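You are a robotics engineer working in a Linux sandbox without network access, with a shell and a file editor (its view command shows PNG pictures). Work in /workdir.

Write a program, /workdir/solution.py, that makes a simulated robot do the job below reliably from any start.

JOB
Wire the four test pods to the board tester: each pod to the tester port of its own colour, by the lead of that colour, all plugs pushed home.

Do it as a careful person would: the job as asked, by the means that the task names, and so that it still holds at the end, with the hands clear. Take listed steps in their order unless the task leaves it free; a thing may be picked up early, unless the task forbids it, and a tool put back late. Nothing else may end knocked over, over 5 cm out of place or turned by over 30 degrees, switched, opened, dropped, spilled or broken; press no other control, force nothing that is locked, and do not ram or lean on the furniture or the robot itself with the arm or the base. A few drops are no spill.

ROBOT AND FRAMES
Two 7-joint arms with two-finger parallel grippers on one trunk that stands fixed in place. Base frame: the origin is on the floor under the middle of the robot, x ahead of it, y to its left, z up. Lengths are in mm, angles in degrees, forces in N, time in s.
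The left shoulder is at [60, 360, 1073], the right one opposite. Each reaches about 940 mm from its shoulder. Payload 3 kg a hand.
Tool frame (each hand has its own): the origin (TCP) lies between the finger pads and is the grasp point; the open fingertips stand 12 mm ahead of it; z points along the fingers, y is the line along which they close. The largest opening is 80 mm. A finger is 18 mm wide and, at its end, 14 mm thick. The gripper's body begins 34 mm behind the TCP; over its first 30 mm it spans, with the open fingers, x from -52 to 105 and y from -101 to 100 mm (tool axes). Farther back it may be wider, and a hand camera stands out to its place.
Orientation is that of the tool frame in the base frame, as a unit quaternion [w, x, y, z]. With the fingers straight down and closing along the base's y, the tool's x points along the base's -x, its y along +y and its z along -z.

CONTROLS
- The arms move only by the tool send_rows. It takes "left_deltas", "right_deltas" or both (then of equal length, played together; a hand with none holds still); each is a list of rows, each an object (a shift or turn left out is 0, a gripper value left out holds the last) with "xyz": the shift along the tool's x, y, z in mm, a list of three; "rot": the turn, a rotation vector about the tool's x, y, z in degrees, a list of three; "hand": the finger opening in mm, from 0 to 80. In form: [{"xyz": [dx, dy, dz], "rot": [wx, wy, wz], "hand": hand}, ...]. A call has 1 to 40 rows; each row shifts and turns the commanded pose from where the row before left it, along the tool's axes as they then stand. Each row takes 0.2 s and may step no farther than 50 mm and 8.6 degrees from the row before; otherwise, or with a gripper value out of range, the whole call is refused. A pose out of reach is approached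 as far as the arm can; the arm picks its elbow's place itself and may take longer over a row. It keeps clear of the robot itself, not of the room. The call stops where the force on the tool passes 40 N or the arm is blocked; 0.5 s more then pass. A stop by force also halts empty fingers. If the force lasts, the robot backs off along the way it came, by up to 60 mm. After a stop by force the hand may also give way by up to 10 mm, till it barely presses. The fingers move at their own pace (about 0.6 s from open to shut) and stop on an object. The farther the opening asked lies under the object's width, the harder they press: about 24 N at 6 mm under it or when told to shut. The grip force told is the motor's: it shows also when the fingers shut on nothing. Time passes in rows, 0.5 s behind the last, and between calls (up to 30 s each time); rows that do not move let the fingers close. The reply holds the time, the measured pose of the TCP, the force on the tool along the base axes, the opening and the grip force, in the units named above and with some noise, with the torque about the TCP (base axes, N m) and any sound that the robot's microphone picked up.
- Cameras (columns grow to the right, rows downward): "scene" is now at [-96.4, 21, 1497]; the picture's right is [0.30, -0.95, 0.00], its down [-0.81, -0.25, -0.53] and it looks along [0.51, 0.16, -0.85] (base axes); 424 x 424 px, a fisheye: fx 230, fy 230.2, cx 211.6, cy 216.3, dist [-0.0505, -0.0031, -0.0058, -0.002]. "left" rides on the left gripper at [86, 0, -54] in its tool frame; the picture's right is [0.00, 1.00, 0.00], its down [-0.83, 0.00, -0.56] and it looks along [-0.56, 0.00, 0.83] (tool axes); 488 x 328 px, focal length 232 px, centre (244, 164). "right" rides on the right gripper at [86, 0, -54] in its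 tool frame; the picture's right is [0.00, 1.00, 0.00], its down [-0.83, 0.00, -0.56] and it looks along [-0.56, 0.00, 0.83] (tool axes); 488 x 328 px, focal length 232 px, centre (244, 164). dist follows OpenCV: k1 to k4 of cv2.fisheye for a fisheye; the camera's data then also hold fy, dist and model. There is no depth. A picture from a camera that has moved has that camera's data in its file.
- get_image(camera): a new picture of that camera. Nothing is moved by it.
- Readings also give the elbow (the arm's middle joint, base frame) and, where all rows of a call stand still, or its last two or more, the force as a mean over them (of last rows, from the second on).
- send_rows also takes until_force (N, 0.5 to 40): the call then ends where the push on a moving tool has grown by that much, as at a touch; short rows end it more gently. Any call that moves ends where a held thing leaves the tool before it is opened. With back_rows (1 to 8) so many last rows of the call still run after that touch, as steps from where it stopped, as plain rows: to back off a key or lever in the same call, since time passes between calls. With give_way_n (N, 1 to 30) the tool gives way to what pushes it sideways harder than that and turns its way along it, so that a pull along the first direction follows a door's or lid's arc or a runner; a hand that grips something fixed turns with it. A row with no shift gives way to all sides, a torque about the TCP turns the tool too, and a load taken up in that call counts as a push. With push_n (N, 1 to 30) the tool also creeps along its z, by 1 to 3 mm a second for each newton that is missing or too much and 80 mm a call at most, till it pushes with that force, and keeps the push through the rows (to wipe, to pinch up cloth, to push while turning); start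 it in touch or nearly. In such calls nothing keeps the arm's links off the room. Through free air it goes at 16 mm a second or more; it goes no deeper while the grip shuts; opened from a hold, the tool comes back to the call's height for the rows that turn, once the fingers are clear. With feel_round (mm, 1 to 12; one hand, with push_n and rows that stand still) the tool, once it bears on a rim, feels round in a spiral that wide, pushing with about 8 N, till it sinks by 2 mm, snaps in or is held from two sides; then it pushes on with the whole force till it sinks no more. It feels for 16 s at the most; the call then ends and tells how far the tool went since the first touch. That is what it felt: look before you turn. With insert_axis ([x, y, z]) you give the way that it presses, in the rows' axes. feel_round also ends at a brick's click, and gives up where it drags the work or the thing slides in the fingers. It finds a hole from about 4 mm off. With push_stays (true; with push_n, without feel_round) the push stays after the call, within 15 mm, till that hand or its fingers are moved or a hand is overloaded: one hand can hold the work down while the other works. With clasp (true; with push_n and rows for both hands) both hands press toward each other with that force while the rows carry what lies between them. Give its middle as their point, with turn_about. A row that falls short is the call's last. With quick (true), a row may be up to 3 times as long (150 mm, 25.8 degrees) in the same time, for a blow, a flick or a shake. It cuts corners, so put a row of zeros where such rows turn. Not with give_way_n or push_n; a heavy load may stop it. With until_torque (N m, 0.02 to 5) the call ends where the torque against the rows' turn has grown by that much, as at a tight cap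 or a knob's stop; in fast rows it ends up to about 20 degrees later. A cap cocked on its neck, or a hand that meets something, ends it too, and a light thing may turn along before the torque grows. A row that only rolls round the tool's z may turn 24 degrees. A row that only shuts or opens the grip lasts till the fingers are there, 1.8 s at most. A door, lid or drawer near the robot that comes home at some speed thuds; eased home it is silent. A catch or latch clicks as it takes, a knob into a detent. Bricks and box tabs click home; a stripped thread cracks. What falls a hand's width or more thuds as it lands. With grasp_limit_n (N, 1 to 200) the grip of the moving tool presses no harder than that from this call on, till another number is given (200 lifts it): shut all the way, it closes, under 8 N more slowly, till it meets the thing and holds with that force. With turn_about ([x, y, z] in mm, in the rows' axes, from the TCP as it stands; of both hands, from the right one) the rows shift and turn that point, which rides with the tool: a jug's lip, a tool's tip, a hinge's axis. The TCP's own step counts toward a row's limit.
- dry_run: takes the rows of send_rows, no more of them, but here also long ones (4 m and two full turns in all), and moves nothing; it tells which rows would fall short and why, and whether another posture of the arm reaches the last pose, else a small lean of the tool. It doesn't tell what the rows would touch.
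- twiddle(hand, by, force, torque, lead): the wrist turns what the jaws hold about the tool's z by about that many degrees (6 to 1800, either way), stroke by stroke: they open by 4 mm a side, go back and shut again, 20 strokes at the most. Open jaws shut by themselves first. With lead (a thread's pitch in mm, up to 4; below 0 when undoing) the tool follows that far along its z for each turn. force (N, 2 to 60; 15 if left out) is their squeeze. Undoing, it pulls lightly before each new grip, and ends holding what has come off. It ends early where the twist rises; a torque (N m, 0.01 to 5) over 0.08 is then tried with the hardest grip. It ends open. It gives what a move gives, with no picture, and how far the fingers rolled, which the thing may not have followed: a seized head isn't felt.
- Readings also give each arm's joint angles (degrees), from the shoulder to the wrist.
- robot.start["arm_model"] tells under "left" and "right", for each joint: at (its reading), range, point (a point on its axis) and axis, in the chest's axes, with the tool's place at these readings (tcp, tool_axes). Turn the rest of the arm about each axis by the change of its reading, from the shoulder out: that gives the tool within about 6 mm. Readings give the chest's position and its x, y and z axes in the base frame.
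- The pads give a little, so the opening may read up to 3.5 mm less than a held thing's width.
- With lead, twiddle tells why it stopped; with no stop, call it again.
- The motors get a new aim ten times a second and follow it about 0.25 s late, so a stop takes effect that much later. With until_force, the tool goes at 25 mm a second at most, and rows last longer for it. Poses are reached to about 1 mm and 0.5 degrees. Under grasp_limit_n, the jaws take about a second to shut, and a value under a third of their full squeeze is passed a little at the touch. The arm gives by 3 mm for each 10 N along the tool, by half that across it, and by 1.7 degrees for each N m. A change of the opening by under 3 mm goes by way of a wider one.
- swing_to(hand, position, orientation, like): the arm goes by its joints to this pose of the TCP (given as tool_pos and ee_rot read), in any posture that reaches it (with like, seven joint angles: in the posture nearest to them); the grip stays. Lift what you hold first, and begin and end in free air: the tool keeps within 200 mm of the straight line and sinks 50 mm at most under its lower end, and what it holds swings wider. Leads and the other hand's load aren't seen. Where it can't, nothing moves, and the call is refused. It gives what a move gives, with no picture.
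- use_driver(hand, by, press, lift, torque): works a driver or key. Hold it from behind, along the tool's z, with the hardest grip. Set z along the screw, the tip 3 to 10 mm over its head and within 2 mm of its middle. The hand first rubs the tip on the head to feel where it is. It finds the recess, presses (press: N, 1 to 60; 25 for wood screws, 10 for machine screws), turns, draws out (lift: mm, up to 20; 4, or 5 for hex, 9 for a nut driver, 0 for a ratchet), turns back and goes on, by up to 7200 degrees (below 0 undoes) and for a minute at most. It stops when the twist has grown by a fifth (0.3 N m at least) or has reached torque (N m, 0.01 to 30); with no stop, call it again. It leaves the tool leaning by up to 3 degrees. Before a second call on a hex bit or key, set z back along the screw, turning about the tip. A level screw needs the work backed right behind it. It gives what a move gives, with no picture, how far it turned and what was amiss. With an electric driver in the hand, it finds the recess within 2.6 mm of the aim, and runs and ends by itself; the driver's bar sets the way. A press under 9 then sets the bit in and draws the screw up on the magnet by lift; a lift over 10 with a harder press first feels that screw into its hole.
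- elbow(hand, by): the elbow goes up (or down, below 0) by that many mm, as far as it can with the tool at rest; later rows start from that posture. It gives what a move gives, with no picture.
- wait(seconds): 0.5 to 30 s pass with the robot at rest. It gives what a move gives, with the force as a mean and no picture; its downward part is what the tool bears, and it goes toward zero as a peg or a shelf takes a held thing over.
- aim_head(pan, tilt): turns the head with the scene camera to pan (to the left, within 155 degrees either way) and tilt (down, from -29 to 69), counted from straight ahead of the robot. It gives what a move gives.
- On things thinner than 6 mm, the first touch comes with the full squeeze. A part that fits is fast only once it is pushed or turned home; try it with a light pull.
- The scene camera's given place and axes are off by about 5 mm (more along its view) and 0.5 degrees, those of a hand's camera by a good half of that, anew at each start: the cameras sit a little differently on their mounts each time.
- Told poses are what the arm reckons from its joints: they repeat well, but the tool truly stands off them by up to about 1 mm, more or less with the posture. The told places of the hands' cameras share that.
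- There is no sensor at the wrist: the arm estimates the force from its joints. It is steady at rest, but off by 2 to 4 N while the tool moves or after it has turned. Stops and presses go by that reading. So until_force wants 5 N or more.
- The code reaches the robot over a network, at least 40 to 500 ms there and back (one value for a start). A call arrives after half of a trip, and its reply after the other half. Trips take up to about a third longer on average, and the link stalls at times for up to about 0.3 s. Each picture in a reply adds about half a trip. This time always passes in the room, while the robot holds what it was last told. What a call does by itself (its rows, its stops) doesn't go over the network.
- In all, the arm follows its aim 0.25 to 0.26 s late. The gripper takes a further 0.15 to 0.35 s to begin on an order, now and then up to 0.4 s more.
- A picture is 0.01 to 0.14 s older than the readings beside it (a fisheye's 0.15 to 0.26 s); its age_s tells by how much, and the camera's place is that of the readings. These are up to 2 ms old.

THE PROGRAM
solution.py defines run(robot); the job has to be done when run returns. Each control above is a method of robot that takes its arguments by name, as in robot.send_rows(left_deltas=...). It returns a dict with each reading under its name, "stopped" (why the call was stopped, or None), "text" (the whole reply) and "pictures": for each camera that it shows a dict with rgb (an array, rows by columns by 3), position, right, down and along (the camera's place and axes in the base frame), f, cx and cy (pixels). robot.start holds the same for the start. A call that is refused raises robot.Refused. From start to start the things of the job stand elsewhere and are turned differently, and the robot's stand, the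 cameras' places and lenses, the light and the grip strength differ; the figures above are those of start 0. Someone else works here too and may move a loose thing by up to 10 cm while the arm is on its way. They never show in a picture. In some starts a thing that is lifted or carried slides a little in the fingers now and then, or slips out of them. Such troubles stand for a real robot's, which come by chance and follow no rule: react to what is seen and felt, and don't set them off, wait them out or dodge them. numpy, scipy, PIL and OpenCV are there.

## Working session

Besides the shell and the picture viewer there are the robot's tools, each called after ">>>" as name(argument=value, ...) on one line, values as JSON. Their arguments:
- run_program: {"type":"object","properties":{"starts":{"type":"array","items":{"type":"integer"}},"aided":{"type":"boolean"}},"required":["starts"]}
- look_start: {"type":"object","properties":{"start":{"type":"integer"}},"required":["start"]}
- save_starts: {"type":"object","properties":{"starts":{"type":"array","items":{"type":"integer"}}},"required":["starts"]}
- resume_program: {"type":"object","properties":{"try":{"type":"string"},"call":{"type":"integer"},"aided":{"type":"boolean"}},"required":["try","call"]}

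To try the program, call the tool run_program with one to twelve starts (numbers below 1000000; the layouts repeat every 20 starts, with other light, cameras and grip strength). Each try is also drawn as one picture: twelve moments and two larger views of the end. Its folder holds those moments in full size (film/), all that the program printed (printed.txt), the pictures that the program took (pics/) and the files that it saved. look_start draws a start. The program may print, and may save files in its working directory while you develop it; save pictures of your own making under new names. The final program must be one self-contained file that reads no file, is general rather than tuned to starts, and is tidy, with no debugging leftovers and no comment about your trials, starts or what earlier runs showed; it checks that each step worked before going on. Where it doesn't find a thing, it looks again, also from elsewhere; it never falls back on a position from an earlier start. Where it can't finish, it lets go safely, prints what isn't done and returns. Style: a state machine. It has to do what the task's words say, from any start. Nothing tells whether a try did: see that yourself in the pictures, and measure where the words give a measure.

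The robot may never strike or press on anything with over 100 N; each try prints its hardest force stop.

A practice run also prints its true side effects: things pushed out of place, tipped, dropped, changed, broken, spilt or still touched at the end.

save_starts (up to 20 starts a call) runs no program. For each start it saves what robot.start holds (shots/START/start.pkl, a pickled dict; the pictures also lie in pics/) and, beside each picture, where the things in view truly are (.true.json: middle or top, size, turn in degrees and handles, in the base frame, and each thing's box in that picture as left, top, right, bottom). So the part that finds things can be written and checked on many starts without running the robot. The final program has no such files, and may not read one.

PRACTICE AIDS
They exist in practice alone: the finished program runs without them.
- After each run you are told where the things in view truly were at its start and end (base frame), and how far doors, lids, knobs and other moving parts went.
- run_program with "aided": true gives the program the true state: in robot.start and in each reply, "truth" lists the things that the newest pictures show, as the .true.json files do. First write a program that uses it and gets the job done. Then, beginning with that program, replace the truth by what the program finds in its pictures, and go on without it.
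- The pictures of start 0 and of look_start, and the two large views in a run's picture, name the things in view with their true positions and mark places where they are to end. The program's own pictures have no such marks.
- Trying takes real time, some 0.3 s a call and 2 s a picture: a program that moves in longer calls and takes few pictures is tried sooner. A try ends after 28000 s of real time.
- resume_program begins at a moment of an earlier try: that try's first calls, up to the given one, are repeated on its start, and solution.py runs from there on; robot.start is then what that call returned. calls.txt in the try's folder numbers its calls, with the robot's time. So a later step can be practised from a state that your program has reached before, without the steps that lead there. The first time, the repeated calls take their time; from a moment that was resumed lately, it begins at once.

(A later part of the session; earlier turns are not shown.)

```bash
cd /workdir && cat src/a_geom.py src/b_rig.py src/c_plug.py
```

```text
"""Wires four test pods to a board tester with the leads of their colours.

The right hand does the work. It finds the sockets and calibrates its camera on
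them, takes each plug off the bench with the fingers leaning, turns it upright
and pushes it home. Lengths are in mm, angles in degrees, forces in N.
"""
import enum
import itertools
from dataclasses import dataclass, field

import cv2
import numpy as np
from scipy import ndimage, sparse
from scipy.optimize import least_squares
from scipy.sparse import csgraph
from scipy.spatial import cKDTree
from scipy.spatial.transform import Rotation

UP = np.array([0.0, 0.0, 1.0])
COLOURS = ("red", "yellow", "blue", "white")


# ---------------------------------------------------------------- geometry

def unit(v):
    v = np.asarray(v, float)
    return v / (np.linalg.norm(v, axis=-1, keepdims=True) + 1e-12)


def level(v):
    """The horizontal direction of a vector."""
    return unit([v[0], v[1], 0.0])


def at_height(p, z):
    return np.array([p[0], p[1], z], float)


def turn(axis, degrees):
    return Rotation.from_rotvec(unit(axis) * np.radians(degrees)).as_matrix()


def angle_between(a, b):
    return np.degrees(np.arccos(np.clip(unit(a) @ unit(b), -1.0, 1.0)))


@dataclass
class Pose:
    """A frame: its origin p and its axes, the columns of R."""
    p: np.ndarray
    R: np.ndarray

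    def __matmul__(self, other):
        return Pose(self.p + self.R @ other.p, self.R @ other.R)

    def inverse(self):
        return Pose(-self.R.T @ self.p, self.R.T)

    def to_world(self, points):
        return np.asarray(points, float) @ self.R.T + self.p

    def to_local(self, points):
        return (np.asarray(points, float) - self.p) @ self.R

    def shifted(self, by):
        return Pose(self.p + by, self.R)

    def gap(self, other):
        """The distance and the angle to another pose."""
        angle = Rotation.from_matrix(self.R.T @ other.R).magnitude()
        return float(np.linalg.norm(self.p - other.p)), float(np.degrees(angle))

    def toward(self, other, share):
        spin = Rotation.from_matrix(self.R.T @ other.R).as_rotvec()
        return Pose(self.p + (other.p - self.p) * share,
                    self.R @ Rotation.from_rotvec(spin * share).as_matrix())


def small_move(x):
    """The pose given by a shift (mm) and a rotation vector (degrees)."""
    return Pose(np.array(x[:3], float), Rotation.from_rotvec(np.radians(x[3:6])).as_matrix())


def leaning(heading, lean, roll=0.0):
    """Tool axes with the camera's side toward `heading`. The fingers point down,
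    leaning toward `heading` by `lean`; `roll` turns all that about `heading`."""
    s, c = np.sin(np.radians(lean)), np.cos(np.radians(lean))
    x, z = heading * c + UP * s, heading * s - UP * c
    return turn(heading, roll) @ np.stack([x, np.cross(z, x), z], axis=1)


class View:
    """A picture of the hand's camera, with that camera's told place."""

    def __init__(self, picture):
        self.rgb = np.asarray(picture["rgb"], np.float32)
        self.f = float(picture["f"])
        self.middle = np.array([picture["cx"], picture["cy"]], float) - 0.5
        axes = np.stack([picture["right"], picture["down"], picture["along"]], axis=1)
        self.told = Pose(np.array(picture["position"], float), Rotation.from_matrix(axes).as_matrix())
        self.camera = self.told
        self.tool = None
        self.opening = 80.0

    def correct(self, mount):
        self.camera = self.told @ mount

    def project(self, points):
        q = self.camera.to_local(points)
        return self.middle + self.f * q[..., :2] / np.maximum(q[..., 2:], 1e-3)

    def rays(self, pixels):
        q = (np.asarray(pixels, float) - self.middle) / self.f
        return np.concatenate([q, np.ones_like(q[..., :1])], axis=-1) @ self.camera.R.T

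    def on_plane(self, pixels, z):
        rays = self.rays(pixels)
        return self.camera.p + rays * ((z - self.camera.p[2]) / rays[..., 2:])

    def holds(self, pixels, border=2):
        rows, columns = self.rgb.shape[:2]
        x, y = pixels[..., 0], pixels[..., 1]
        return (x > border) & (x < columns - 1 - border) & (y > border) & (y < rows - 1 - border)


def sample(image, pixels):
    """Image values at a two-dimensional array of pixel positions."""
    pixels = np.clip(pixels, -1e4, 1e4).astype(np.float32)
    return cv2.remap(image, pixels[..., 0], pixels[..., 1], cv2.INTER_LINEAR)


# ---------------------------------------------------------------- the rig

# Sockets in the rig's frame: x along the row, y away from the robot, z up from the bench.
SOCKETS = np.array([[x, 0.0, 22.0] if abs(x) > 100 else [x, 9.0, 28.0]
                    for x in (-190.0, -132.0, -48.0, -16.0, 16.0, 48.0, 132.0, 190.0)])
SLOT = (12.8, 5.4)


def dark_spots(view):
    """Small dark spots that are bright all round: what sockets look like from afar."""
    value = cv2.GaussianBlur(view.rgb.max(axis=2), (0, 0), 0.7)
    closed = cv2.morphologyEx(value, cv2.MORPH_CLOSE, cv2.getStructuringElement(cv2.MORPH_ELLIPSE, (9, 9)))
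    depth = cv2.GaussianBlur((closed - value) / (closed + 30.0), (0, 0), 1.0)
    rows, columns = np.nonzero((depth == ndimage.maximum_filter(depth, 7)) & (depth > 0.1))
    spots = np.stack([columns, rows], axis=1).astype(float)
    if len(spots) == 0:
        return spots
    angles = np.linspace(0, 2 * np.pi, 16, endpoint=False)
    ring = sample(value, spots[:, None] + 6.5 * np.stack([np.cos(angles), np.sin(angles)], axis=1))
    rise = (np.quantile(ring, 0.1, axis=1) - value[rows, columns]) / (np.median(ring, axis=1) + 30.0)
    best = np.argsort(-rise)[:30]
    return spots[best[rise[best] > 0.1]]


def find_rig(view):
    """The rig's frame from the pattern of its sockets in one picture, or None."""
    spots = dark_spots(view)
    rays = view.rays(spots) if len(spots) else np.zeros((0, 3))
    spots, rays = spots[rays[:, 2] < -0.3], rays[rays[:, 2] < -0.3]
    if len(spots) < 6:
        return None
    slopes = rays / -rays[:, 2:]
    tree = cKDTree(spots)
    best = (0.0, None, None)
    for (i, j), (a, b) in itertools.product(itertools.product((0, 1), (6, 7)),
                                            itertools.permutations(range(len(spots)), 2)):
        drop = (SOCKETS[j, 0] - SOCKETS[i, 0]) / np.linalg.norm(slopes[b] - slopes[a])
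        along = unit(slopes[b] - slopes[a])
        axes = np.stack([along, np.cross(UP, along), UP], axis=1)
        rig = Pose(view.camera.p + drop * slopes[a] - axes @ SOCKETS[i], axes)
        if not 200 < drop < 800 or rig.p[:2] @ axes[:2, 1] < 0:
            continue
        miss, nearest = tree.query(view.project(rig.to_world(SOCKETS)))
        score = np.clip(1 - (miss / 3.0) ** 2, 0, 1).sum()
        if score > best[0]:
            best = (score, rig, (miss < 3.0, spots[nearest]))
    score, rig, match = best
    if score < 5.0:
        return None
    found, pixels = match

    def moved(x):
        return rig @ small_move([*x[:3], 0, 0, x[3]])

    fit = least_squares(lambda x: (view.project(moved(x).to_world(SOCKETS)) - pixels)[found].ravel(), np.zeros(4))
    return moved(fit.x)


def find_slot(view, guess, axes, reach):
    """The pixel of the middle of the slot that lies within `reach` of `guess`, or None."""
    step, half = 0.25, np.array([10.0, 6.5])
    sight = unit(view.camera.p - guess)
    blur = 0.8 * np.linalg.norm(view.camera.p - guess) / view.f
    if sight[2] < 0.25:
        return None
    xs, ys = (np.arange(-h - reach, h + reach + step / 2, step) for h in half)
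    pixels = view.project(guess + xs[None, :, None] * axes[:, 0] + ys[:, None, None] * axes[:, 1])
    if not view.holds(pixels).all():
        return None
    patch = sample(view.rgb.max(axis=2), pixels)
    tx, ty = (np.arange(-h, h + step / 2, step) for h in half)
    slot = (abs(tx)[None, :] < SLOT[0] / 2) & (abs(ty)[:, None] < SLOT[1] / 2)
    template = cv2.GaussianBlur(1 - slot.astype(np.float32), (0, 0), blur / step)
    match = cv2.matchTemplate(patch, template, cv2.TM_CCOEFF_NORMED)
    row, column = np.unravel_index(match.argmax(), match.shape)
    if match[row, column] < 0.8 or not (0 < row < match.shape[0] - 1 and 0 < column < match.shape[1] - 1):
        return None

    def peak(a, b, c):
        return 0.5 * (a - c) / min(a - 2 * b + c, -1e-9)

    dx = (column + peak(*match[row, column - 1:column + 2])) * step - reach
    dy = (row + peak(*match[row - 1:row + 2, column])) * step - reach
    return view.project(guess + dx * axes[:, 0] + dy * axes[:, 1])


def calibrate(views, rig):
    """Fits the rig's frame and the error of the camera's mount to the slots in all views.
    Returns the frame, the mount and how often each socket was seen."""
    x = np.zeros(10)

    def unpack(x):
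        return rig @ small_move([*x[:3], 0, 0, x[3]]), small_move(x[4:])

    def misses(x):
        frame, mount = unpack(x)
        places, out = frame.to_world(SOCKETS), [x[4:7] / 10.0, x[7:] / 1.0]
        for view, indices, pixels in seen:
            view.correct(mount)
            out.append((view.project(places[indices]) - pixels).ravel())
        return np.concatenate(out)

    for reach in (11.0, 4.0):
        frame, mount = unpack(x)
        seen, counts = [], np.zeros(len(SOCKETS), int)
        for view in views:
            view.correct(mount)
            slots = [find_slot(view, place, frame.R, reach) for place in frame.to_world(SOCKETS)]
            indices = [i for i, slot in enumerate(slots) if slot is not None]
            if indices:
                seen.append((view, indices, np.array([slots[i] for i in indices])))
                counts[indices] += 1
        x = least_squares(misses, x, loss="soft_l1", f_scale=0.5).x
    spread = float(np.median(abs(misses(x))))
    frame, mount = unpack(x)
    for view in views:
        view.correct(mount)
    return frame, mount, counts, spread


# ---------------------------------------------------------------- shapes

@dataclass
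class Box:
    pose: Pose
    half: np.ndarray

    @staticmethod
    def between(frame, low, high):
        low, high = np.array(low, float), np.array(high, float)
        return Box(frame @ Pose((low + high) / 2, np.eye(3)), abs(high - low) / 2)

    def distance(self, points):
        """The distance of points from the box, below 0 inside it."""
        q = abs(self.pose.to_local(points)) - self.half
        return np.linalg.norm(np.maximum(q, 0), axis=-1) + np.minimum(q.max(axis=-1), 0)

    def hides(self, eye, points):
        """Whether the box stands between the eye and each point."""
        start = self.pose.to_local(eye)
        way = self.pose.to_local(points) - start + 1e-9
        a, b = (-self.half - start) / way, (self.half - start) / way
        enter, leave = np.minimum(a, b).max(axis=-1), np.maximum(a, b).min(axis=-1)
        return (enter < leave) & (enter < 1) & (leave > 0)

    def skin(self, step):
        """Points on the surface."""
        grids = [np.linspace(-h, h, int(np.ceil(2 * h / step)) + 1) for h in self.half]
        q = np.stack(np.meshgrid(*grids), axis=-1).reshape(-1, 3)
        return self.pose.to_world(q[(abs(q) >= self.half - 1e-6).any(axis=1)])


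ORIGIN = Pose(np.zeros(3), np.eye(3))

# A plug's frame lies in the middle of its body: x toward the tip, y across its width.
BODY = np.array([14.0, 8.5, 5.5])
ROUNDING = 1.2
TIP = Box.between(ORIGIN, (14.0, -6.0, -2.25), (23.0, 6.0, 2.25))
TIP_END = np.array([23.0, 0.0, 0.0])
TAIL_END = np.array([-24.0, 0.0, 0.0])
SLEEVE_RADII = (3.6, 2.5)


def finger_boxes(tool, opening):
    """The fingers as a camera sees them."""
    boxes = []
    for side in (-1, 1):
        inner = opening / 2 + 0.8
        for near, far, reach, z0, z1 in ((0, 15, 10.5, -10.5, 10.5), (5, 21, 12, -20, -9), (9, 27, 13, -40, -20)):
            boxes.append(Box.between(tool, (-reach, side * (inner + near), z0), (reach, side * (inner + far), z1)))
    return boxes


def visible(view, points):
    free = view.holds(view.project(points)) & (view.camera.to_local(points)[..., 2] > 10)
    for box in finger_boxes(view.tool, view.opening):
        free &= ~box.hides(view.camera.p, points)
    return free


# ---------------------------------------------------------------- colours

def ramp(x, low, high):
    return np.clip((x - low) / (high - low), 0.0, 1.0)


def likeness(rgb, colour):
    """From 0 to 1, how well white-balanced pixels fit a colour, whatever their brightness."""
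    r, g, b = np.moveaxis(np.log(rgb + 8.0), -1, 0)
    if colour == "red":
        return ramp(r - np.maximum(g, b), 0.15, 0.45) * ramp(g - b, 0.45, 0.25)
    if colour == "yellow":
        return ramp(np.minimum(r, g) - b, 0.15, 0.4) * ramp(r - g, -0.2, -0.08) * ramp(r - g, 0.55, 0.35)
    if colour == "blue":
        return ramp(b - g, 0.03, 0.25) * ramp(b - r, 0.15, 0.4)
    return ramp(g - r, 0.3, 0.14) * ramp(r - g, 0.25, 0.12) * ramp(abs(b - (r + g) / 2), 0.32, 0.18)


def surround(view, place, axes):
    """The colour of the patch round a socket."""
    offsets = np.array([[x, y, 0.0] for x in (-10, -5, 0, 5, 10) for y in (-9, 9)]) @ axes.T
    if not visible(view, place + offsets).all() or unit(view.camera.p - place)[2] < 0.5:
        return None
    return np.median(sample(view.rgb, view.project(place + offsets)[None])[0], axis=0)


def read_colours(views, rig):
    """The colour of each socket, and the gains that make the white ones neutral."""
    patches = []
    for place in rig.to_world(SOCKETS):
        seen = [c for c in (surround(view, place, rig.R) for view in views) if c is not None]
        if not seen:
            return None, None
        seen.sort(key=lambda c: c.min())
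        patches.append(np.median(seen[:max(1, len(seen) // 2)], axis=0))
    patches = np.array(patches)
    white = patches[np.argsort(patches.max(axis=1) / (patches.min(axis=1) + 8))[:2]].mean(axis=0)
    gains = (white.mean() / white).astype(np.float32)
    names = [max(COLOURS, key=lambda colour: likeness(patch * gains, colour)) for patch in patches]
    on_tester = abs(SOCKETS[:, 0]) < 100
    for group in (on_tester, ~on_tester):
        if sorted(np.array(names)[group]) != sorted(COLOURS):
            return None, None
    return names, gains


# ---------------------------------------------------------------- a plug's pose

def box_edges(half, rounding, eye):
    """Points on the edges of a rounded box that face the eye (in the box's frame).
    Yields them with the edge's direction, the outward direction and whether it is outline."""
    for axis in range(3):
        i, j = (axis + 1) % 3, (axis + 2) % 3
        length = half[axis] - rounding - 0.8
        for si, sj in itertools.product((-1, 1), repeat=2):
            facing = (si * eye[i] > half[i] - rounding, sj * eye[j] > half[j] - rounding)
            if not any(facing):
                continue
            points = np.zeros((max(2, int(length)), 3))
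            points[:, axis] = np.linspace(-length, length, len(points))
            points[:, i], points[:, j] = si * (half[i] - rounding), sj * (half[j] - rounding)
            along, out = np.eye(3)[axis], unit(si * np.eye(3)[i] + sj * np.eye(3)[j])
            if not all(facing):
                side = unit(np.cross(along, eye - points[0]))
                out = side * np.sign(side @ out)
            yield points + rounding * out, along, out, not all(facing)


def plug_edges(eye):
    """The edge points of a plug that an eye (in the plug's frame) sees: places, directions,
    outward directions and kinds (0: coloured outline, 1: fold in the body, 2: metal tip)."""
    body, core = Box(ORIGIN, BODY + 0.3), Box.between(ORIGIN, (-24, -4.2, -4.2), (-14.5, 4.2, 4.2))
    blade = Box(TIP.pose, TIP.half + [-0.4, 0.8, 0.8])
    parts = []
    for points, along, out, outline in box_edges(BODY, ROUNDING, eye):
        beyond = points + 60 * unit(points - eye)
        keep = ~core.hides(eye, beyond) & ~blade.hides(eye, points)
        parts.append((points[keep], along, out, 0 if outline else 1))
    for points, along, out, outline in box_edges(TIP.half, 0.3, eye - TIP.pose.p):
        points = points + TIP.pose.p
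        if outline:
            parts.append((points[~body.hides(eye, points) & (points[:, 0] > 15) & ((points[:, 0] < 20.5) | (along[0] == 0))], along, out, 2))
    for sign in (-1, 1):
        out = sign * unit(np.cross([1.0, 0, 0], eye))
        share = np.linspace(0.2, 0.9, 4)[:, None]
        points = [-BODY[0], 0, 0] + share * [-10.0, 0, 0] + out * (SLEEVE_RADII[0] + share * np.diff(SLEEVE_RADII))
        parts.append((points[~body.hides(eye, points + 60 * unit(points - eye))], np.array([1.0, 0, 0]), out, 0))
    counts = [len(part[0]) for part in parts]
    return (np.concatenate([part[0] for part in parts]),
            *(np.repeat([part[k] for part in parts], counts, axis=0) for k in (1, 2, 3)))


EDGE_STEPS = np.arange(-12.0, 12.01, 0.25)


def edge_evidence(view, plug, colour):
    """For the plug's edge points in one view: how strongly an edge shows at each step along
    their normals, and how a small move of the plug shifts them along these normals."""
    points, along, out, kinds = plug_edges(plug.to_local(view.camera.p))
    keep = visible(view, plug.to_world(points))
    if keep.sum() < 8:
        return None
    points, along, out, kinds = points[keep], along[keep], out[keep], kinds[keep]
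    pixels = view.project(plug.to_world(points))
    tangent = view.project(plug.to_world(points + along)) - pixels
    normal = unit(tangent[:, ::-1] * [1, -1])
    normal *= np.where(((view.project(plug.to_world(points + out)) - pixels) * normal).sum(1) < 0, -1, 1)[:, None]
    line = pixels[:, None] + EDGE_STEPS[None, :, None] * normal[:, None]
    rgb = np.mean([sample(view.rgb, line + k * tangent[:, None]) for k in (-0.7, 0, 0.7)], axis=0)
    rgb = ndimage.gaussian_filter1d(rgb, 2.0, axis=1)
    strength = np.linalg.norm(np.gradient(rgb, axis=1), axis=2) * 4
    own = likeness(rgb, colour)
    inside, outside = (ndimage.shift(own, (0, k), order=0, mode="nearest") for k in (7, -7))
    gate = np.where(kinds[:, None] == 0, (0.1 + 0.9 * inside) * (1 - (0.4 if colour == "white" else 0.75) * outside),
                    np.where(kinds[:, None] == 1, 0.5 * inside * outside, 0.6))
    scale = 0.08 * (np.median(rgb[kinds == 0, len(EDGE_STEPS) // 2 - 8].max(axis=1)) if (kinds == 0).any() else 100) + 2
    peaks = strength >= ndimage.maximum_filter1d(strength, 3, axis=1)
    evidence = np.where(peaks, gate * strength ** 2 / (strength ** 2 + scale ** 2), 0.0)
    slopes = np.stack([((view.project((plug @ small_move(0.1 * step)).to_world(points)) - pixels) * normal).sum(1) / 0.1
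                       for step in np.eye(6)], axis=1)
    return evidence, slopes, kinds, view.f / np.linalg.norm(plug.p - view.camera.p)


def fit_plug(views, guess, colour, slack, reach=3.0):
    """Draws the plug's model onto the edges in the views, starting within `reach` of them.
    `slack` tells how far it may stray from the guess: along, then about its own axes.
    Returns the pose and the share of its outline that was found."""
    plug, found = guess, 0.0
    for width in (reach, reach * 0.7, reach * 0.5, reach * 0.35, 0.6, 0.4, 0.3):
        offset = guess.inverse() @ plug
        strayed = np.concatenate([offset.p, np.degrees(Rotation.from_matrix(offset.R).as_rotvec())])
        rows, aims, outline = [np.diag(1 / np.array(slack, float))], [-strayed / slack], []
        for view in views:
            result = edge_evidence(view, plug, colour)
            if result is None:
                continue
            evidence, slopes, kinds, pixels_per_mm = result
            sigma = max(width * pixels_per_mm, 0.7)
            weights = evidence * np.exp(-0.5 * (EDGE_STEPS / sigma) ** 2)
            total = weights.sum(axis=1)
            trust = np.sqrt(np.minimum(total, 1.0)) / (1.5 * sigma)
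            rows.append(slopes * trust[:, None])
            aims.append(weights @ EDGE_STEPS / (total + 1e-9) * trust)
            outline.append(np.minimum(total / np.where(kinds == 2, 0.6, 1.0), 1.0)[kinds != 1])
        if not outline:
            return guess, 0.0
        plug = plug @ small_move(np.linalg.lstsq(np.vstack(rows), np.concatenate(aims), rcond=None)[0])
        found = float(np.concatenate(outline).mean())
    return plug, found


def lying(place, heading, on_edge=False):
    """The pose of a plug that lies on the bench at `place`, flat or on its narrow side."""
    axes = np.stack([heading, np.cross(UP, heading), UP], axis=1)
    return Pose(place + UP * BODY[1 if on_edge else 2], axes @ turn([1, 0, 0], 90 if on_edge else 0))
```

```bash
cd /workdir && cat src/d_bench.py src/e_arm.py src/f_grips.py
```

```text
# ---------------------------------------------------------------- the bench from above

class Plan:
    """The bench round the rig as seen from above, put together from several views."""
    STEP = 1.25
    X, Y = np.arange(-380.0, 480.0, STEP), np.arange(-280.0, 120.0, STEP)

    def __init__(self, views, rig, height):
        local = np.stack([*np.meshgrid(self.X, self.Y), np.full((len(self.Y), len(self.X)), height)], axis=-1)
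        self.rig, self.points = rig, rig.to_world(local)
        self.on_rig = (abs(local[..., 0]) < PLATE[0] + 3) & (local[..., 1] > PLATE[1] - 3)
        self.rgb = np.zeros(local.shape, np.float32)
        nearest = np.full(local.shape[:2], np.inf)
        for view in views:
            distance = np.linalg.norm(self.points - view.camera.p, axis=-1)
            coarse = visible(view, self.points[::4, ::4]).astype(np.uint8)
            free = cv2.resize(cv2.erode(coarse, np.ones((3, 3))), distance.shape[::-1], interpolation=cv2.INTER_NEAREST) > 0
            better = free & (distance < nearest)
            self.rgb[better] = sample(view.rgb, view.project(self.points))[better]
            nearest[better] = distance[better]
        self.seen = np.isfinite(nearest)
        self.maps = {colour: self.colour_map(colour) for colour in COLOURS}
        self.others = {colour: np.max([self.maps[other] for other in COLOURS if other != colour], axis=0).astype(np.float32)
                       for colour in COLOURS}

    def colour_map(self, colour):
        rgb = cv2.GaussianBlur(self.rgb, (0, 0), 0.6)
        score = likeness(rgb, colour)
        if colour == "white":
            red = np.where(self.seen, rgb[..., 0], 255)
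            ground = cv2.morphologyEx(red, cv2.MORPH_OPEN, np.ones((27, 27), np.uint8))
            score = score * ramp((red + 8) / (ground + 8), 1.2, 1.6)
        return score * (self.seen & ~self.on_rig)

    def cell(self, point):
        return np.unravel_index(np.linalg.norm(self.points[..., :2] - point[:2], axis=-1).argmin(), self.seen.shape)

    def lumps(self, colour):
        """Places and directions of patches of a colour that are about as big as a plug."""
        mask = (self.maps[colour] > 0.45).astype(np.uint8)
        disc = cv2.getStructuringElement(cv2.MORPH_ELLIPSE, (7, 7))
        labels, count = ndimage.label(cv2.morphologyEx(mask, cv2.MORPH_OPEN, disc))
        depth = cv2.distanceTransform(mask, cv2.DIST_L2, 5)
        for label in range(1, count + 1):
            points, inside = self.points[labels == label], depth[labels == label]
            if 150 < len(points) * self.STEP ** 2 < 1800 and inside.max() * self.STEP < 15:
                middle = np.average(points, axis=0, weights=np.maximum(inside - 0.6 * inside.max(), 0))
                near = points[np.linalg.norm(points - middle, axis=1) < 25]
                yield middle, level(np.linalg.svd(near - near.mean(axis=0), full_matrices=False)[2][0])

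    def clutter(self, colour, points):
        """How much of the bench under these points is covered by leads of other colours."""
        local = self.rig.to_local(points)
        return float(sample(self.others[colour], (local[None, :, :2] - [self.X[0], self.Y[0]]) / self.STEP).mean())

    def buried(self, colour, plugs):
        """For what length other leads lie on this one."""
        cells = self.trace(colour, *(plug.to_world(TAIL_END) for plug in plugs))
        return float(np.clip(self.others[colour][cells] - self.maps[colour][cells], 0, 1).sum()) * self.STEP

    def trace(self, colour, start, end):
        """The cells along a lead's cable between two points."""
        cost = (1.0 + 30.0 * (1 - self.maps[colour]) ** 2).ravel()
        index = np.arange(cost.size).reshape(self.seen.shape)
        pairs = [(index[:, :-1], index[:, 1:], 1.0), (index[:-1], index[1:], 1.0),
                 (index[:-1, :-1], index[1:, 1:], 1.41), (index[:-1, 1:], index[1:, :-1], 1.41)]
        a, b = (np.concatenate([pair[k].ravel() for pair in pairs]) for k in (0, 1))
        length = np.concatenate([np.full(pair[0].size, pair[2]) for pair in pairs])
        graph = sparse.csr_matrix((length * (cost[a] + cost[b]), (a, b)), shape=(cost.size, cost.size))
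        before = csgraph.dijkstra(graph, directed=False, indices=index[self.cell(start)], return_predecessors=True)[1]
        path = [index[self.cell(end)]]
        while before[path[-1]] >= 0:
            path.append(before[path[-1]])
        return np.unravel_index(path, self.seen.shape)


PLATE = (226.0, -19.0)
ON_BENCH = (8.0, 8.0, 1.5, 6.0, 5.0, 25.0)


def colour_share(views, plug, colour):
    """How much of the plug's body and sleeve shows the colour."""
    inner = [[x, y, 0.0] for x in (-10, -3, 3, 10) for y in (-3, 3)] + [[x, 0.0, 0.0] for x in (-17, -19, -21, -23)]
    points, shares = plug.to_world(inner), []
    for view in views:
        keep = visible(view, points)
        if keep.any():
            shares.append(likeness(sample(view.rgb, view.project(points[keep])[None])[0], colour))
    return float(np.concatenate(shares).mean()) if shares else 0.0


def best_plug(views, place, direction, colour, bench):
    """The plug that best explains a coloured patch, and how well it does."""
    best = (None, 0.0)
    for heading, on_edge in itertools.product((direction, -direction), (False, True)):
        guess = lying(at_height(place, bench), heading, on_edge)
        plug, found = fit_plug(views, guess, colour, ON_BENCH)
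        score = found * colour_share(views, plug, colour) * (0.92 if on_edge else 1.0)
        if score > best[1]:
            best = (plug, score)
    return best


def find_plugs(views, plan, colour, bench, wanted):
    """The loose plugs of one colour, at most as many as wanted."""
    found = []
    for place, direction in plan.lumps(colour) if wanted else ():
        near = sorted((view for view in views if visible(view, place)), key=lambda view: np.linalg.norm(view.camera.p - place))
        plug, score = best_plug(near[:3], place, direction, colour, bench)
        if score > 0.3:
            found.append((score, plug))
    found.sort(key=lambda item: -item[0])
    return [plug for _, plug in found[:wanted]]


def refit(views, guess, colour, slack, shifts=(0.0,)):
    """The plug near a guess, tried at several shifts along its length, and how well it fits."""
    fits = [fit_plug(views, guess @ small_move([shift, 0, 0, 0, 0, 0]), colour, slack) for shift in shifts]
    return max(((plug, found * colour_share(views, plug, colour)) for plug, found in fits), key=lambda fit: fit[1])


# ---------------------------------------------------------------- the arm

SHOULDER = np.array([60.0, -360.0, 1073.0])
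STRETCH = 708.0


class Setback(Exception):
    """A step has not worked."""


def in_reach(tool):
    """Whether the wrist stays near enough to the shoulder."""
    flange = tool.to_world([0.0, 0.0, -207.0])
    inward = tool.R @ unit((SHOULDER - flange) @ tool.R * [1, 1, 0])
    return np.linalg.norm(flange + 88.0 * inward - SHOULDER) < STRETCH


def swivel(tool):
    """The heading of the camera's side, counted on from the wrist's end stop."""
    arm, heading = tool.p - SHOULDER, np.cross(UP, tool.R[:, 1])
    stop = np.degrees(np.arctan2(arm[1], arm[0])) + 45.0
    return (np.degrees(np.arctan2(heading[1], heading[0])) - stop) % 360.0 + stop


def glide(start, goals, step, spin):
    """Rows that lead through the goals in straight lines, never turning across the end stop."""
    rows, last = [], start
    for goal in goals:
        swing = swivel(goal) - swivel(start)
        unswung = Pose(goal.p, turn(UP, -swing) @ goal.R)
        distance, tilt = start.gap(unswung)
        count = int(np.ceil(max(distance / step, (abs(swing) + tilt) / spin, 1.0)))
        for share in np.arange(1, count + 1) / count:
            pose = start.toward(unswung, share)
            pose = Pose(pose.p, turn(UP, swing * share) @ pose.R)
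            delta, last = last.inverse() @ pose, pose
            rows.append({"xyz": delta.p.tolist(), "rot": Rotation.from_matrix(delta.R).as_rotvec(degrees=True).tolist()})
        start = goal
    return rows


def tool_pose(reply, hand):
    return Pose(np.array(reply[f"{hand}_tool_pos"], float),
                Rotation.from_quat(np.roll(reply[f"{hand}_ee_rot"], -1)).as_matrix())


class Arm:
    """The right arm with its gripper and camera."""

    def __init__(self, robot):
        self.robot = robot
        self.reply = robot.start
        self.aim = self.pose
        self.camera = self.pose.inverse() @ View(robot.start["pictures"]["right"]).told
        self.mount = ORIGIN
        self.gains = np.ones(3, np.float32)

    @property
    def pose(self):
        return tool_pose(self.reply, "right")

    @property
    def opening(self):
        return self.reply["right_width"]

    def send(self, rows, goal, **options):
        """Plays rows that end at `goal`. Returns why they ended early, or None."""
        for first in range(0, len(rows), 40):
            self.reply = self.robot.send_rows(right_deltas=rows[first:first + 40], **options)
            short = [key for key in self.reply if "out of reach" in key]
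            if self.reply["stopped"] or short:
                self.aim = self.pose
                return self.reply["stopped"] or short[0]
        self.aim = goal
        return None

    def move(self, *goals, step=40.0, spin=8.0, opening=None):
        """Goes through free air. A miss means that the robot aims elsewhere, and is made up for."""
        for _ in range(2):
            rows = glide(self.aim, goals, step, spin) + [{}]
            if opening is not None:
                rows[0]["hand"] = opening
            why = self.send(rows, goals[-1])
            if why:
                raise Setback(f"a move ended early: {why}")
            if self.pose.gap(self.aim)[0] < 4.0 or np.linalg.norm(self.reply["right_contact_force"]) > 7.0:
                return
            self.aim, goals = self.pose, goals[-1:]

    def touch(self, goal, force):
        """Creeps to `goal`, allowing for the arm's present lag. Returns whether something was met."""
        start, goal = self.aim, goal.shifted(self.aim.p - self.pose.p)
        met = self.send(glide(start, [goal], 4.0, 4.0) + [{}], goal, until_force=force) is not None
        if met:
            way = goal.p - start.p
            self.aim = start.toward(goal, (self.pose.p - start.p) @ way / (way @ way + 1e-9))
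        return met

    def grip(self, opening, force=200.0):
        self.send([{"hand": opening}, {}], self.aim, grasp_limit_n=force)

    def reaches(self, *goals):
        if not all(in_reach(goal) for goal in goals):
            return False
        reply = self.robot.dry_run(right_deltas=glide(self.aim, goals, 200.0, 40.0))
        return not any("fall short" in key for key in reply)

    def look(self):
        view = View(self.robot.get_image(camera="right")["pictures"]["right"])
        view.tool, view.opening = view.told @ self.camera.inverse(), self.opening
        view.rgb *= self.gains
        view.correct(self.mount)
        return view

    def look_from(self, place, axes):
        """A picture with the camera at `place`, or as near to it as the arm reaches."""
        tool = Pose(place - axes @ self.camera.p, axes)
        while not in_reach(tool):
            tool = tool.shifted(10.0 * level(SHOULDER - tool.p))
        self.send(glide(self.aim, [tool], 45.0, 8.0) + [{}, {}], tool)
        return self.look()


# ---------------------------------------------------------------- grips and room for the hand

PICK_LEAN = 50.0
CAGE = 25.0
SNUG = 19.6
PLUG_WIDTH = 16.1
SEATED_AXES = np.stack([-UP, [1.0, 0.0, 0.0], [0.0, -1.0, 0.0]], axis=1)

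HAND = np.concatenate([Box.between(ORIGIN, low, high).skin(7.0) for low, high in (
    ((-28, -100, -105), (28, 100, -37)), ((-52, -20, -84), (-28, 20, -48)),
    ((28, -25, -95), (100, 25, -54)), ((-45, -45, -210), (45, 45, -105)))])
FINGER = np.concatenate([Box.between(ORIGIN, low, high).skin(4.0) for low, high in (
    ((-9, 0, -12), (9, 14, 12.3)), ((-11, 4, -24), (11, 21, -12)), ((-12, 8, -37), (12, 26, -24)))])


def finger_points(tool, opening):
    finger = FINGER + [0.0, opening / 2, 0.0]
    return tool.to_world(np.concatenate([finger, finger * [1, -1, 1]]))


def seated_pose(rig, socket):
    return rig @ Pose(SOCKETS[socket] + UP * BODY[0], SEATED_AXES)


def rig_boxes(rig):
    """The plate, the tester, the pods with the boards behind them, and all that stands beyond."""
    spans = [((-PLATE[0], PLATE[1], 0), (PLATE[0], 80, 7)), ((-76, -13, 0), (76, 80, 28)),
             ((-215, 18, 0), (215, 80, 40)), ((-900, 150, 0), (900, 600, 200))]
    spans += [((x - 26, -16, 0), (x + 26, 80, 22)) for x in SOCKETS[abs(SOCKETS[:, 0]) > 100, 0]]
    return [Box.between(rig, low, high) for low, high in spans]


class Room:
    """What the hand must not touch: the bench, the rig, and seated and loose plugs."""

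    def __init__(self, rig, seated, loose):
        self.bench = rig.p[2]
        self.boxes = rig_boxes(rig)
        self.boxes += [Box.between(seated_pose(rig, socket), (-40, -9, -6), (14, 9, 6)) for socket in seated]
        self.boxes += [Box.between(plug, (-20, -8.5, -5.5), (20, 8.5, 5.5)) for plug in loose]

    def clearance(self, points):
        return min(box.distance(points).min() for box in self.boxes)

    def admits(self, tool, opening, margin=3.0):
        hand = tool.to_world(HAND)
        return (hand[:, 2].min() > self.bench + margin and self.clearance(hand) > margin
                and self.clearance(finger_points(tool, opening)) > margin - 2.5)


def underside(plug):
    """The height of the lowest point across the middle of a plug's body."""
    return plug.p[2] - abs(plug.R[2, 1:]) @ BODY[1:]


def grip_on(plug, bench, lean, roll=0.0, reverse=False):
    """The tool's pose for gripping a lying plug, with the fingertips just above its underside.
    The camera's side is toward the plug's tip, or toward its tail if `reverse`."""
    ahead, gap = (np.interp(lean, (0.0, 30.0, PICK_LEAN), ends) for ends in ((1.5, -2.0, -5.0), (5.0, 3.8, 1.2)))
    axes = leaning(level(plug.R[:, 0]) * (-1 if reverse else 1), lean, roll)
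    drop = -finger_points(Pose(np.zeros(3), axes), PLUG_WIDTH)[:, 2].min()
    floor = max(bench, underside(plug) - 1.5)
    tool = Pose(at_height(plug.to_world([ahead, 0, 0]), floor + gap + drop), axes)
    return tool.shifted(axes[:, 1] * ((plug.p - tool.p) @ axes[:, 1]))


def squared(held):
    """A plug's pose in the tool's frame once the pads have straightened it."""
    x, y = unit(held.R[:, 0] * [1, 0, 1]), np.array([0.0, -1.0, 0.0])
    return Pose(held.p, np.stack([x, y, np.cross(x, y)], axis=1))


def lies_flat(plug):
    return abs(plug.R[2, 2]) > np.cos(np.radians(28.0))


def staging_places(plug, colour, plan, anchor):
    """Poses in which the plug might be laid down in front of the rig, the best first.
    `anchor` is where its other end is plugged in, or None."""
    rig, options = plan.rig, []
    footprint = np.array([[x, y, 0.0] for x in range(-24, 25, 4) for y in range(-22, 23, 4) if abs(y) < 12 or abs(x + 4) < 12])
    here, heading = rig.to_local(plug.p) * [1, 1, 0], level(plug.R[:, 0])
    for dx, dy, swing in itertools.product(range(-200, 201, 20), range(-160, 81, 10), range(-120, 121, 15)):
        spot, cost = here + [dx, dy, 0.0], np.hypot(dx, dy) + (0.8 + abs(swing) / 100) * abs(swing)
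        if cost > 320 or not (-225 < spot[0] < 300 and -195 < spot[1] < -90):
            continue
        place = lying(rig.to_world(spot), turn(UP, swing) @ heading)
        if anchor is not None:
            away = (place.p - anchor) * [1, 1, 0]
            if not 190 < np.linalg.norm(away) < 250 or angle_between(away, place.R[:, 0]) > 30:
                continue
        if place.R[:, 0] @ rig.R[:, 1] < 0.35:
            options.append((cost + 500.0 * plan.clutter(colour, place.to_world(footprint)), place))
    return [place for _, place in sorted(options, key=lambda option: option[0])]
```

```bash
cd /workdir && cat src/g_job.py hooks.py
```

```text
# ---------------------------------------------------------------- the job

class State(enum.Enum):
    SURVEY = enum.auto()
    CHOOSE = enum.auto()
    APPROACH = enum.auto()
    GRIP = enum.auto()
    STAGE = enum.auto()
    TILT = enum.auto()
    CARRY = enum.auto()
    INSERT = enum.auto()
    RELEASE = enum.auto()
    RECOVER = enum.auto()
    CHECK = enum.auto()
    FINISH = enum.auto()
    DONE = enum.auto()


@dataclass
class Task:
    """The plug in work: where it lies and, once gripped, how it sits in the tool's frame."""
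    colour: str
    socket: int
    plug: Pose
    grip: dict = None
    held: Pose = None
    aside: float = 0.0
    views: list = field(default_factory=list)


X, Y = np.eye(3)[:2]
LEFT_PARK = np.array([330.0, 560.0, 1130.0])
LOOKOUTS = ((400, 100, 1180), (370, -100, 1180), (500, 0, 1230), (420, 250, 1200), (500, -250, 1200))
# Views of the rig: the camera's place in the rig's frame, its side's heading and the fingers' lean.
RIG_VIEWS = (((160, -110, 205), -Y, 10), ((0, -110, 205), -Y, 10), ((-160, -110, 205), -Y, 10),
             ((-120, -40, 225), -X, 25), ((20, -40, 225), -X, 25), ((0, -190, 150), -Y, -25),
             ((-20, -40, 225), X, 25), ((120, -40, 225), X, 25))
NEARBY = (5.0, 5.0, 2.0, 6.0, 6.0, 15.0)
IN_HAND = (5.0, 2.0, 1.0, 1.5, 2.0, 3.0)
SAFE_HEIGHT = 120.0
MOST_SETBACKS = 25


class Job:
    def __init__(self, robot):
        self.robot, self.arm = robot, Arm(robot)
        self.rig = self.colours = self.plan = self.task = None
        self.seated, self.loose = set(), {}
        self.setbacks = 0

    def step(self, state):
        try:
            return getattr(self, state.name.lower())()
        except (Setback, self.robot.Refused) as setback:
            print(f"{state.name.lower()}: {setback}")
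            self.setbacks += 1
            return State.RECOVER

    # ---- helpers

    @property
    def bench(self):
        return self.rig.p[2]

    def sockets(self, colour):
        return [socket for socket, name in enumerate(self.colours) if name == colour]

    def open_sockets(self, colour):
        return [socket for socket in self.sockets(colour) if socket not in self.seated]

    def anchor(self):
        """Where the other end of the lead in work is plugged in, or None."""
        done = self.seated.intersection(self.sockets(self.task.colour))
        return self.rig.to_world(SOCKETS[done.pop()]) if done else None

    def room(self):
        return Room(self.rig, self.seated, [plug for plugs in self.loose.values() for plug in plugs])

    def view_from(self, place, heading, lean):
        return self.arm.look_from(self.rig.to_world(place), self.rig.R @ leaning(heading, lean))

    def rise(self, height=SAFE_HEIGHT):
        aim = self.arm.aim
        if aim.p[2] < self.bench + height - 1:
            self.arm.move(Pose(at_height(aim.p, self.bench + height), aim.R))

    def watch(self, shifts=(0.0,)):
        """Looks at the lying plug from where the hand is and updates its pose."""
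        task, view = self.task, self.arm.look()
        plug, score = refit([view], task.plug, task.colour, NEARBY, shifts)
        if score < 0.35:
            raise Setback(f"the {task.colour} plug is not where it was")
        both, agreed = refit(task.views[-1:] + [view], plug, task.colour, (5.0, 5.0, 4.0, 8.0, 10.0, 15.0))
        task.plug = both if agreed > 0.8 * score else plug
        task.views.append(view)

    def descend(self, tool):
        """Brings the open fingers down round the plug."""
        if self.arm.aim.p[2] > tool.p[2] + 16:
            self.arm.move(tool.shifted(16.0 * UP))
        if self.arm.touch(tool, 10.0) and self.arm.pose.p[2] > tool.p[2] + 2.5:
            raise Setback("the fingers met something above the plug")

    def close_on_plug(self):
        self.arm.grip(0.0)
        if abs(self.arm.opening - PLUG_WIDTH) > 1.5:
            found = self.arm.opening
            self.arm.grip(CAGE)
            raise Setback(f"the fingers closed to {found:.1f} mm, which is no plug")
        self.task.held = squared(self.arm.pose.inverse() @ self.task.plug)

    def check_grip(self):
        """Looks at the plug between the fingers and updates how it sits there."""
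        task, view = self.task, self.arm.look()
        plug, score = refit([view], view.tool @ task.held, task.colour, IN_HAND, (0.0, -4.0, 4.0, 8.0))
        if score < 0.25 or abs(self.arm.opening - PLUG_WIDTH) > 1.5:
            raise Setback(f"the {task.colour} plug has slipped")
        task.held = squared(view.tool.inverse() @ plug)
        return view

    def sight(self, view):
        """Notes how far along the row the socket shows beside its reckoned place."""
        place = self.rig.to_world(SOCKETS[self.task.socket])
        slot = find_slot(view, place, self.rig.R, 4.0)
        self.task.aside = 0.0 if slot is None else (view.on_plane(slot, place[2]) - place) @ self.rig.R[:, 0]

    def home_pose(self):
        """The tool's pose with the held plug pushed home."""
        seat = seated_pose(self.rig, self.task.socket).shifted(self.task.aside * self.rig.R[:, 0])
        return seat @ self.task.held.inverse()

    # ---- states

    def survey(self):
        left = tool_pose(self.robot.start, "left")
        self.robot.send_rows(left_deltas=[{"xyz": ((LEFT_PARK - left.p) @ left.R / 10).tolist()}] * 10)
        for place in LOOKOUTS:
            self.rig = find_rig(self.arm.look_from(np.array(place, float), leaning(-X, 5.0)))
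            if self.rig is None:
                continue
            views = [self.view_from(*view) for view in RIG_VIEWS]
            self.rig, mount, counts, spread = calibrate(views, self.rig)
            self.colours, gains = read_colours(views, self.rig)
            if counts.min() >= 2 and spread < 0.4 and self.colours:
                self.arm.mount, self.arm.gains = mount, gains
                return State.CHOOSE
        print("the tester and its pods were not found")
        return State.FINISH

    def choose(self):
        if len(self.seated) == len(SOCKETS):
            return State.CHECK
        side = 1 if self.rig.to_local(self.arm.aim.p)[0] > 0 else -1
        views = [self.view_from((x * side, -150, 240), -Y, 14) for x in (170, 0, -170)]
        self.plan = Plan(views, self.rig, 5.0)
        self.loose = {colour: find_plugs(views, self.plan, colour, self.bench, len(self.open_sockets(colour)))
                      for colour in COLOURS}
        begun = [colour for colour in COLOURS if len(self.open_sockets(colour)) == len(self.loose[colour]) == 1]
        whole = [colour for colour in COLOURS if len(self.loose[colour]) == 2]
        if begun:
            colour, index = begun[0], 0
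        elif whole:
            colour = min(whole, key=self.turn_of)
            self.loose[colour].sort(key=lambda plug: self.rig.to_local(plug.p)[0])
            stretch = [np.linalg.norm(plug.to_world(TAIL_END) - self.rig.to_world(SOCKETS[socket]))
                       for plug, socket in zip(self.loose[colour][::-1], self.sockets(colour))]
            index = int(np.argmin(stretch))
        else:
            raise Setback("no loose plug was found")
        self.task = Task(colour, self.open_sockets(colour)[index], self.loose[colour].pop(index))
        return State.APPROACH

    def turn_of(self, colour):
        """Leads that lie on top go first, then those next to the rig."""
        plugs = self.loose[colour]
        buried = self.plan.buried(colour, plugs)
        return 40.0 * buried * (buried > 1.5) - np.mean([self.rig.to_local(plug.p)[1] for plug in plugs])

    def find_grip(self):
        """A grip from above on the lying plug for which the hand has room and reach."""
        plug, room = self.task.plug, self.room()
        grips = [{"lean": PICK_LEAN, "roll": 0, "reverse": False}] if self.anchor() is None else []
        grips += [{"lean": lean, "roll": roll, "reverse": reverse} for reverse, lean, roll
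                  in itertools.product((False, True), (30, 15, 0, -15), (0, 10, -10, 18, -18))]
        for grip in grips:
            tool = grip_on(plug, self.bench, **grip)
            if room.admits(tool, CAGE) and self.arm.reaches(tool.shifted(45.0 * UP), tool):
                return grip
        raise Setback(f"the hand has no room at the {self.task.colour} plug")

    def find_place(self, grip):
        """A place where the plug can be laid with this grip and be taken with the leaning one."""
        task, room = self.task, self.room()
        for place in staging_places(task.plug, task.colour, self.plan, self.anchor()):
            goal, leant = grip_on(place, self.bench, **grip), grip_on(place, self.bench, PICK_LEAN)
            if (room.clearance(Box(place, BODY).skin(6.0)) > 8.0 and room.admits(leant, CAGE, 5.0)
                    and room.admits(goal, CAGE) and self.arm.reaches(goal.shifted(22.0 * UP), goal, leant)):
                return place
        raise Setback(f"there is no free place for the {task.colour} plug")

    def approach(self):
        task = self.task
        task.grip = self.find_grip()
        tool = grip_on(task.plug, self.bench, **task.grip)
        self.arm.move(tool.shifted(SAFE_HEIGHT * UP), tool.shifted(25.0 * UP), opening=CAGE)
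        self.watch((0.0, -4.0, 4.0))
        return State.GRIP

    def grip(self):
        task = self.task
        self.descend(grip_on(task.plug, self.bench, **task.grip))
        self.close_on_plug()
        if task.grip["lean"] < PICK_LEAN:
            return State.STAGE
        self.check_grip()
        return State.CARRY

    def stage(self):
        task, arm = self.task, self.arm
        task.grip["roll"] = 0
        task.plug = self.find_place(task.grip)
        goal = grip_on(task.plug, self.bench, **task.grip)
        if max(arm.aim.gap(goal)) > 3.0:
            arm.move(arm.aim.shifted(22.0 * UP), goal.shifted(22.0 * UP), goal.shifted(8.0 * UP), step=25.0)
            arm.touch(goal, 8.0)
        if task.grip["reverse"]:
            return State.RECOVER
        return State.TILT

    def tilt(self):
        task, arm = self.task, self.arm
        arm.grip(0.0, force=2.0)
        leans = np.linspace(task.grip["lean"], PICK_LEAN, 2 + int((PICK_LEAN - task.grip["lean"]) / 6))[1:]
        arm.move(*(grip_on(task.plug, self.bench, lean) for lean in leans))
        self.close_on_plug()
        self.check_grip()
        return State.CARRY

    def carry(self):
        arm, front = self.arm, -self.rig.R[:, 1]
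        lifted = Pose(at_height(arm.aim.p, self.bench + 85.0), arm.aim.R)
        gate = self.home_pose().shifted(50.0 * front + 60.0 * UP)
        arm.move(lifted, gate, step=30.0)
        self.sight(self.check_grip())
        hover = self.home_pose().shifted(25.0 * UP)
        arm.move(hover.shifted(30.0 * front + 2.0 * UP), hover, step=15.0)
        return State.INSERT

    def insert(self):
        arm = self.arm
        self.check_grip()
        home = self.home_pose()
        arm.move(home.shifted(12.0 * UP), step=7.0)
        arm.touch(home.shifted(5.0 * UP), 7.0)
        arm.send([{}] * 2, None, push_n=22.0, feel_round=4.0, insert_axis=(-UP @ arm.aim.R).tolist())
        arm.aim = arm.pose
        if "snap" not in arm.reply.get("heard", ""):
            raise Setback(f"the {self.task.colour} plug has not snapped in")
        return State.RELEASE

    def release(self):
        arm = self.arm
        arm.grip(SNUG)
        self.seated.add(self.task.socket)
        self.task = None
        back = arm.aim.shifted(-30.0 * self.rig.R[:, 1] + 3.0 * UP)
        arm.move(back, step=10.0)
        arm.move(back.shifted(-70.0 * self.rig.R[:, 1] + 60.0 * UP))
        return State.CHOOSE

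    def recover(self):
        task, arm = self.task, self.arm
        self.task = None
        if self.setbacks > 5:
            return State.FINISH
        if task and task.held and abs(arm.opening - PLUG_WIDTH) < 1.5:
            self.task = task
            local = self.rig.to_local(arm.aim.p)
            if local[1] > -40:
                arm.move(arm.aim.shifted(15.0 * UP), arm.aim.shifted(30.0 * UP - 60.0 * self.rig.R[:, 1]), step=15.0)
            if local[2] > 30:
                grip = {"lean": PICK_LEAN}
                goal = grip_on(self.find_place(grip), self.bench, **grip)
                arm.move(Pose(at_height(goal.p, self.bench + 85.0), goal.R), goal.shifted(14.0 * UP), step=30.0)
                arm.touch(goal.shifted(2.0 * UP), 8.0)
            self.task = None
        arm.grip(CAGE)
        self.rise()
        return State.CHOOSE

    def check(self):
        return State.FINISH

    def finish(self):
        for socket in range(len(SOCKETS)):
            if socket not in self.seated:
                print(f"not done: socket {socket + 1} from the left has no plug")
        return State.DONE


def run(robot):
    job, state = Job(robot), State.SURVEY
    while state is not State.DONE:
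        state = job.step(state)


# ======================= dev hooks
import pickle as _pk, time as _tm, traceback as _tb
_print=print; _T=open('trace.txt','w') if __name__!='solution' or not __import__('os').path.exists('hooks.py') else None
def print(*a):
    if _T: _print(*a,file=_T,flush=True)
    if str(a[0])[:1].islower(): _print(*a)
class _Rec:
    def __init__(s,r): s._r=r; s.start=r.start; s.Refused=r.Refused; s.log=[]; s.pics=0; s.truth=[]
    def __getattr__(s,n):
        def call(**k):
            o=getattr(s._r,n)(**k)
            s.log.append((n,k,{a:b for a,b in o.items() if a!='pictures'},{c:{a:b for a,b in p.items() if a!='rgb'} for c,p in o['pictures'].items()}))
            if n=='get_image': s.pics+=1; s.truth=o.get('truth',[])
            return o
        return call
_J=[None]
def _r(v,n=1): return np.round(np.asarray(v,float),n).tolist()
def _ypr(P):
    R=_J[0].rig.R.T@P.R; x=R[:,0]; return _r(np.degrees([np.arctan2(x[0],-x[1]),np.arcsin(x[2]),np.arctan2(R[2,1],R[2,2])]),0)
def _pl(P): return f'{_r(_J[0].rig.to_local(P.p))} {_ypr(P)}'
def _err(P,colour):
    c=[t for t in _J[0].robot.truth if t['name']==colour+' plug']
    if not c: return ''
    t=min(c,key=lambda t:np.linalg.norm(np.array(t['centre'])-P.p))
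    return f"err{_r((P.to_world([-.5,0,0])-t['centre'])@P.R)} tilt {t['tilt']}"
def _wrap(cls,name,after):
    f=getattr(cls,name)
    def g(s,*a,**k):
        try: o=f(s,*a,**k)
        except Setback: after(s,None,*a,**k); raise
        after(s,o,*a,**k); return o
    setattr(cls,name,g)
_refit=refit; _S=[]
def refit(*a,**k):
    o=_refit(*a,**k); _S.append(round(o[1],2)); return o
def _sc():
    o=list(_S); _S.clear(); return o
_wrap(Job,'watch',lambda s,o,*a,**k:print(f'   watch p{s.robot.pics}',_sc(),_pl(s.task.plug),_err(s.task.plug,s.task.colour)))
def _cg(s,o):
    h=s.task.held; print(f'   held p{s.robot.pics}',_sc(),'tcp in plug',_r(h.inverse().p),'lean',_r(np.degrees(np.arctan2(h.R[2,0],h.R[0,0]))),'w',s.arm.opening,_err(s.arm.pose@h,s.task.colour))
_wrap(Job,'check_grip',_cg)
_wrap(Job,'sight',lambda s,o,v:print('   aside',_r(s.task.aside,2)))
def _snd(s,o,rows,goal,**k):
    j=_J[0]
    if j.rig is None: return
    if (k and 'grasp_limit_n' not in k) or o or _VERBOSE:
        F=np.array(s.reply['right_contact_force'])@j.rig.R
        print(f'   #{len(j.robot.log)}',list(k),'at',_r(j.rig.to_local(s.pose.p)),'off',_r((s.pose.p-goal.p)@j.rig.R) if goal else '','F',_r(F,0),'w',s.opening,s.reply.get('heard',''),(o or '').replace('it sank and bears again, or is held from two sides; the commanded pose is now the measured one','sank').replace('(right hand): the force on the tool changed by as much as was asked; the commanded pose now l','TOUCH'+' '*99)[:90].strip())
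_wrap(Arm,'send',_snd)
_VERBOSE=False
_step=Job.step
def _st(s,state):
    _J[0]=s; n=_step(s,state); t=s.task
    print(f"{state.name}>{n.name} #{len(s.robot.log)} p{s.robot.pics} t{s.arm.reply['time_s']:.0f}",f'{t.colour} {t.socket} {_pl(t.plug)}' if t and state.name in('CHOOSE','STAGE') else '',_r(s.arm.reply['right_joint angles'],0) if state.name in('TILT','INSERT') else '')
    if state.name=='APPROACH' and t and t.grip and any(t.grip.values()): print('   grip',t.grip)
    if state.name=='CHOOSE' and t: print('   loose',{c:[_r(s.rig.to_local(p.p)[:2],0) for p in v] for c,v in s.loose.items() if v})
    return n
Job.step=_st
_run=run
def run(robot):
    rec=_Rec(robot)
    try: _run(rec)
    except Exception: print('crash',_tb.format_exc()[-900:])
    finally: _pk.dump((robot.start,rec.log),open('log.pkl','wb'))
```

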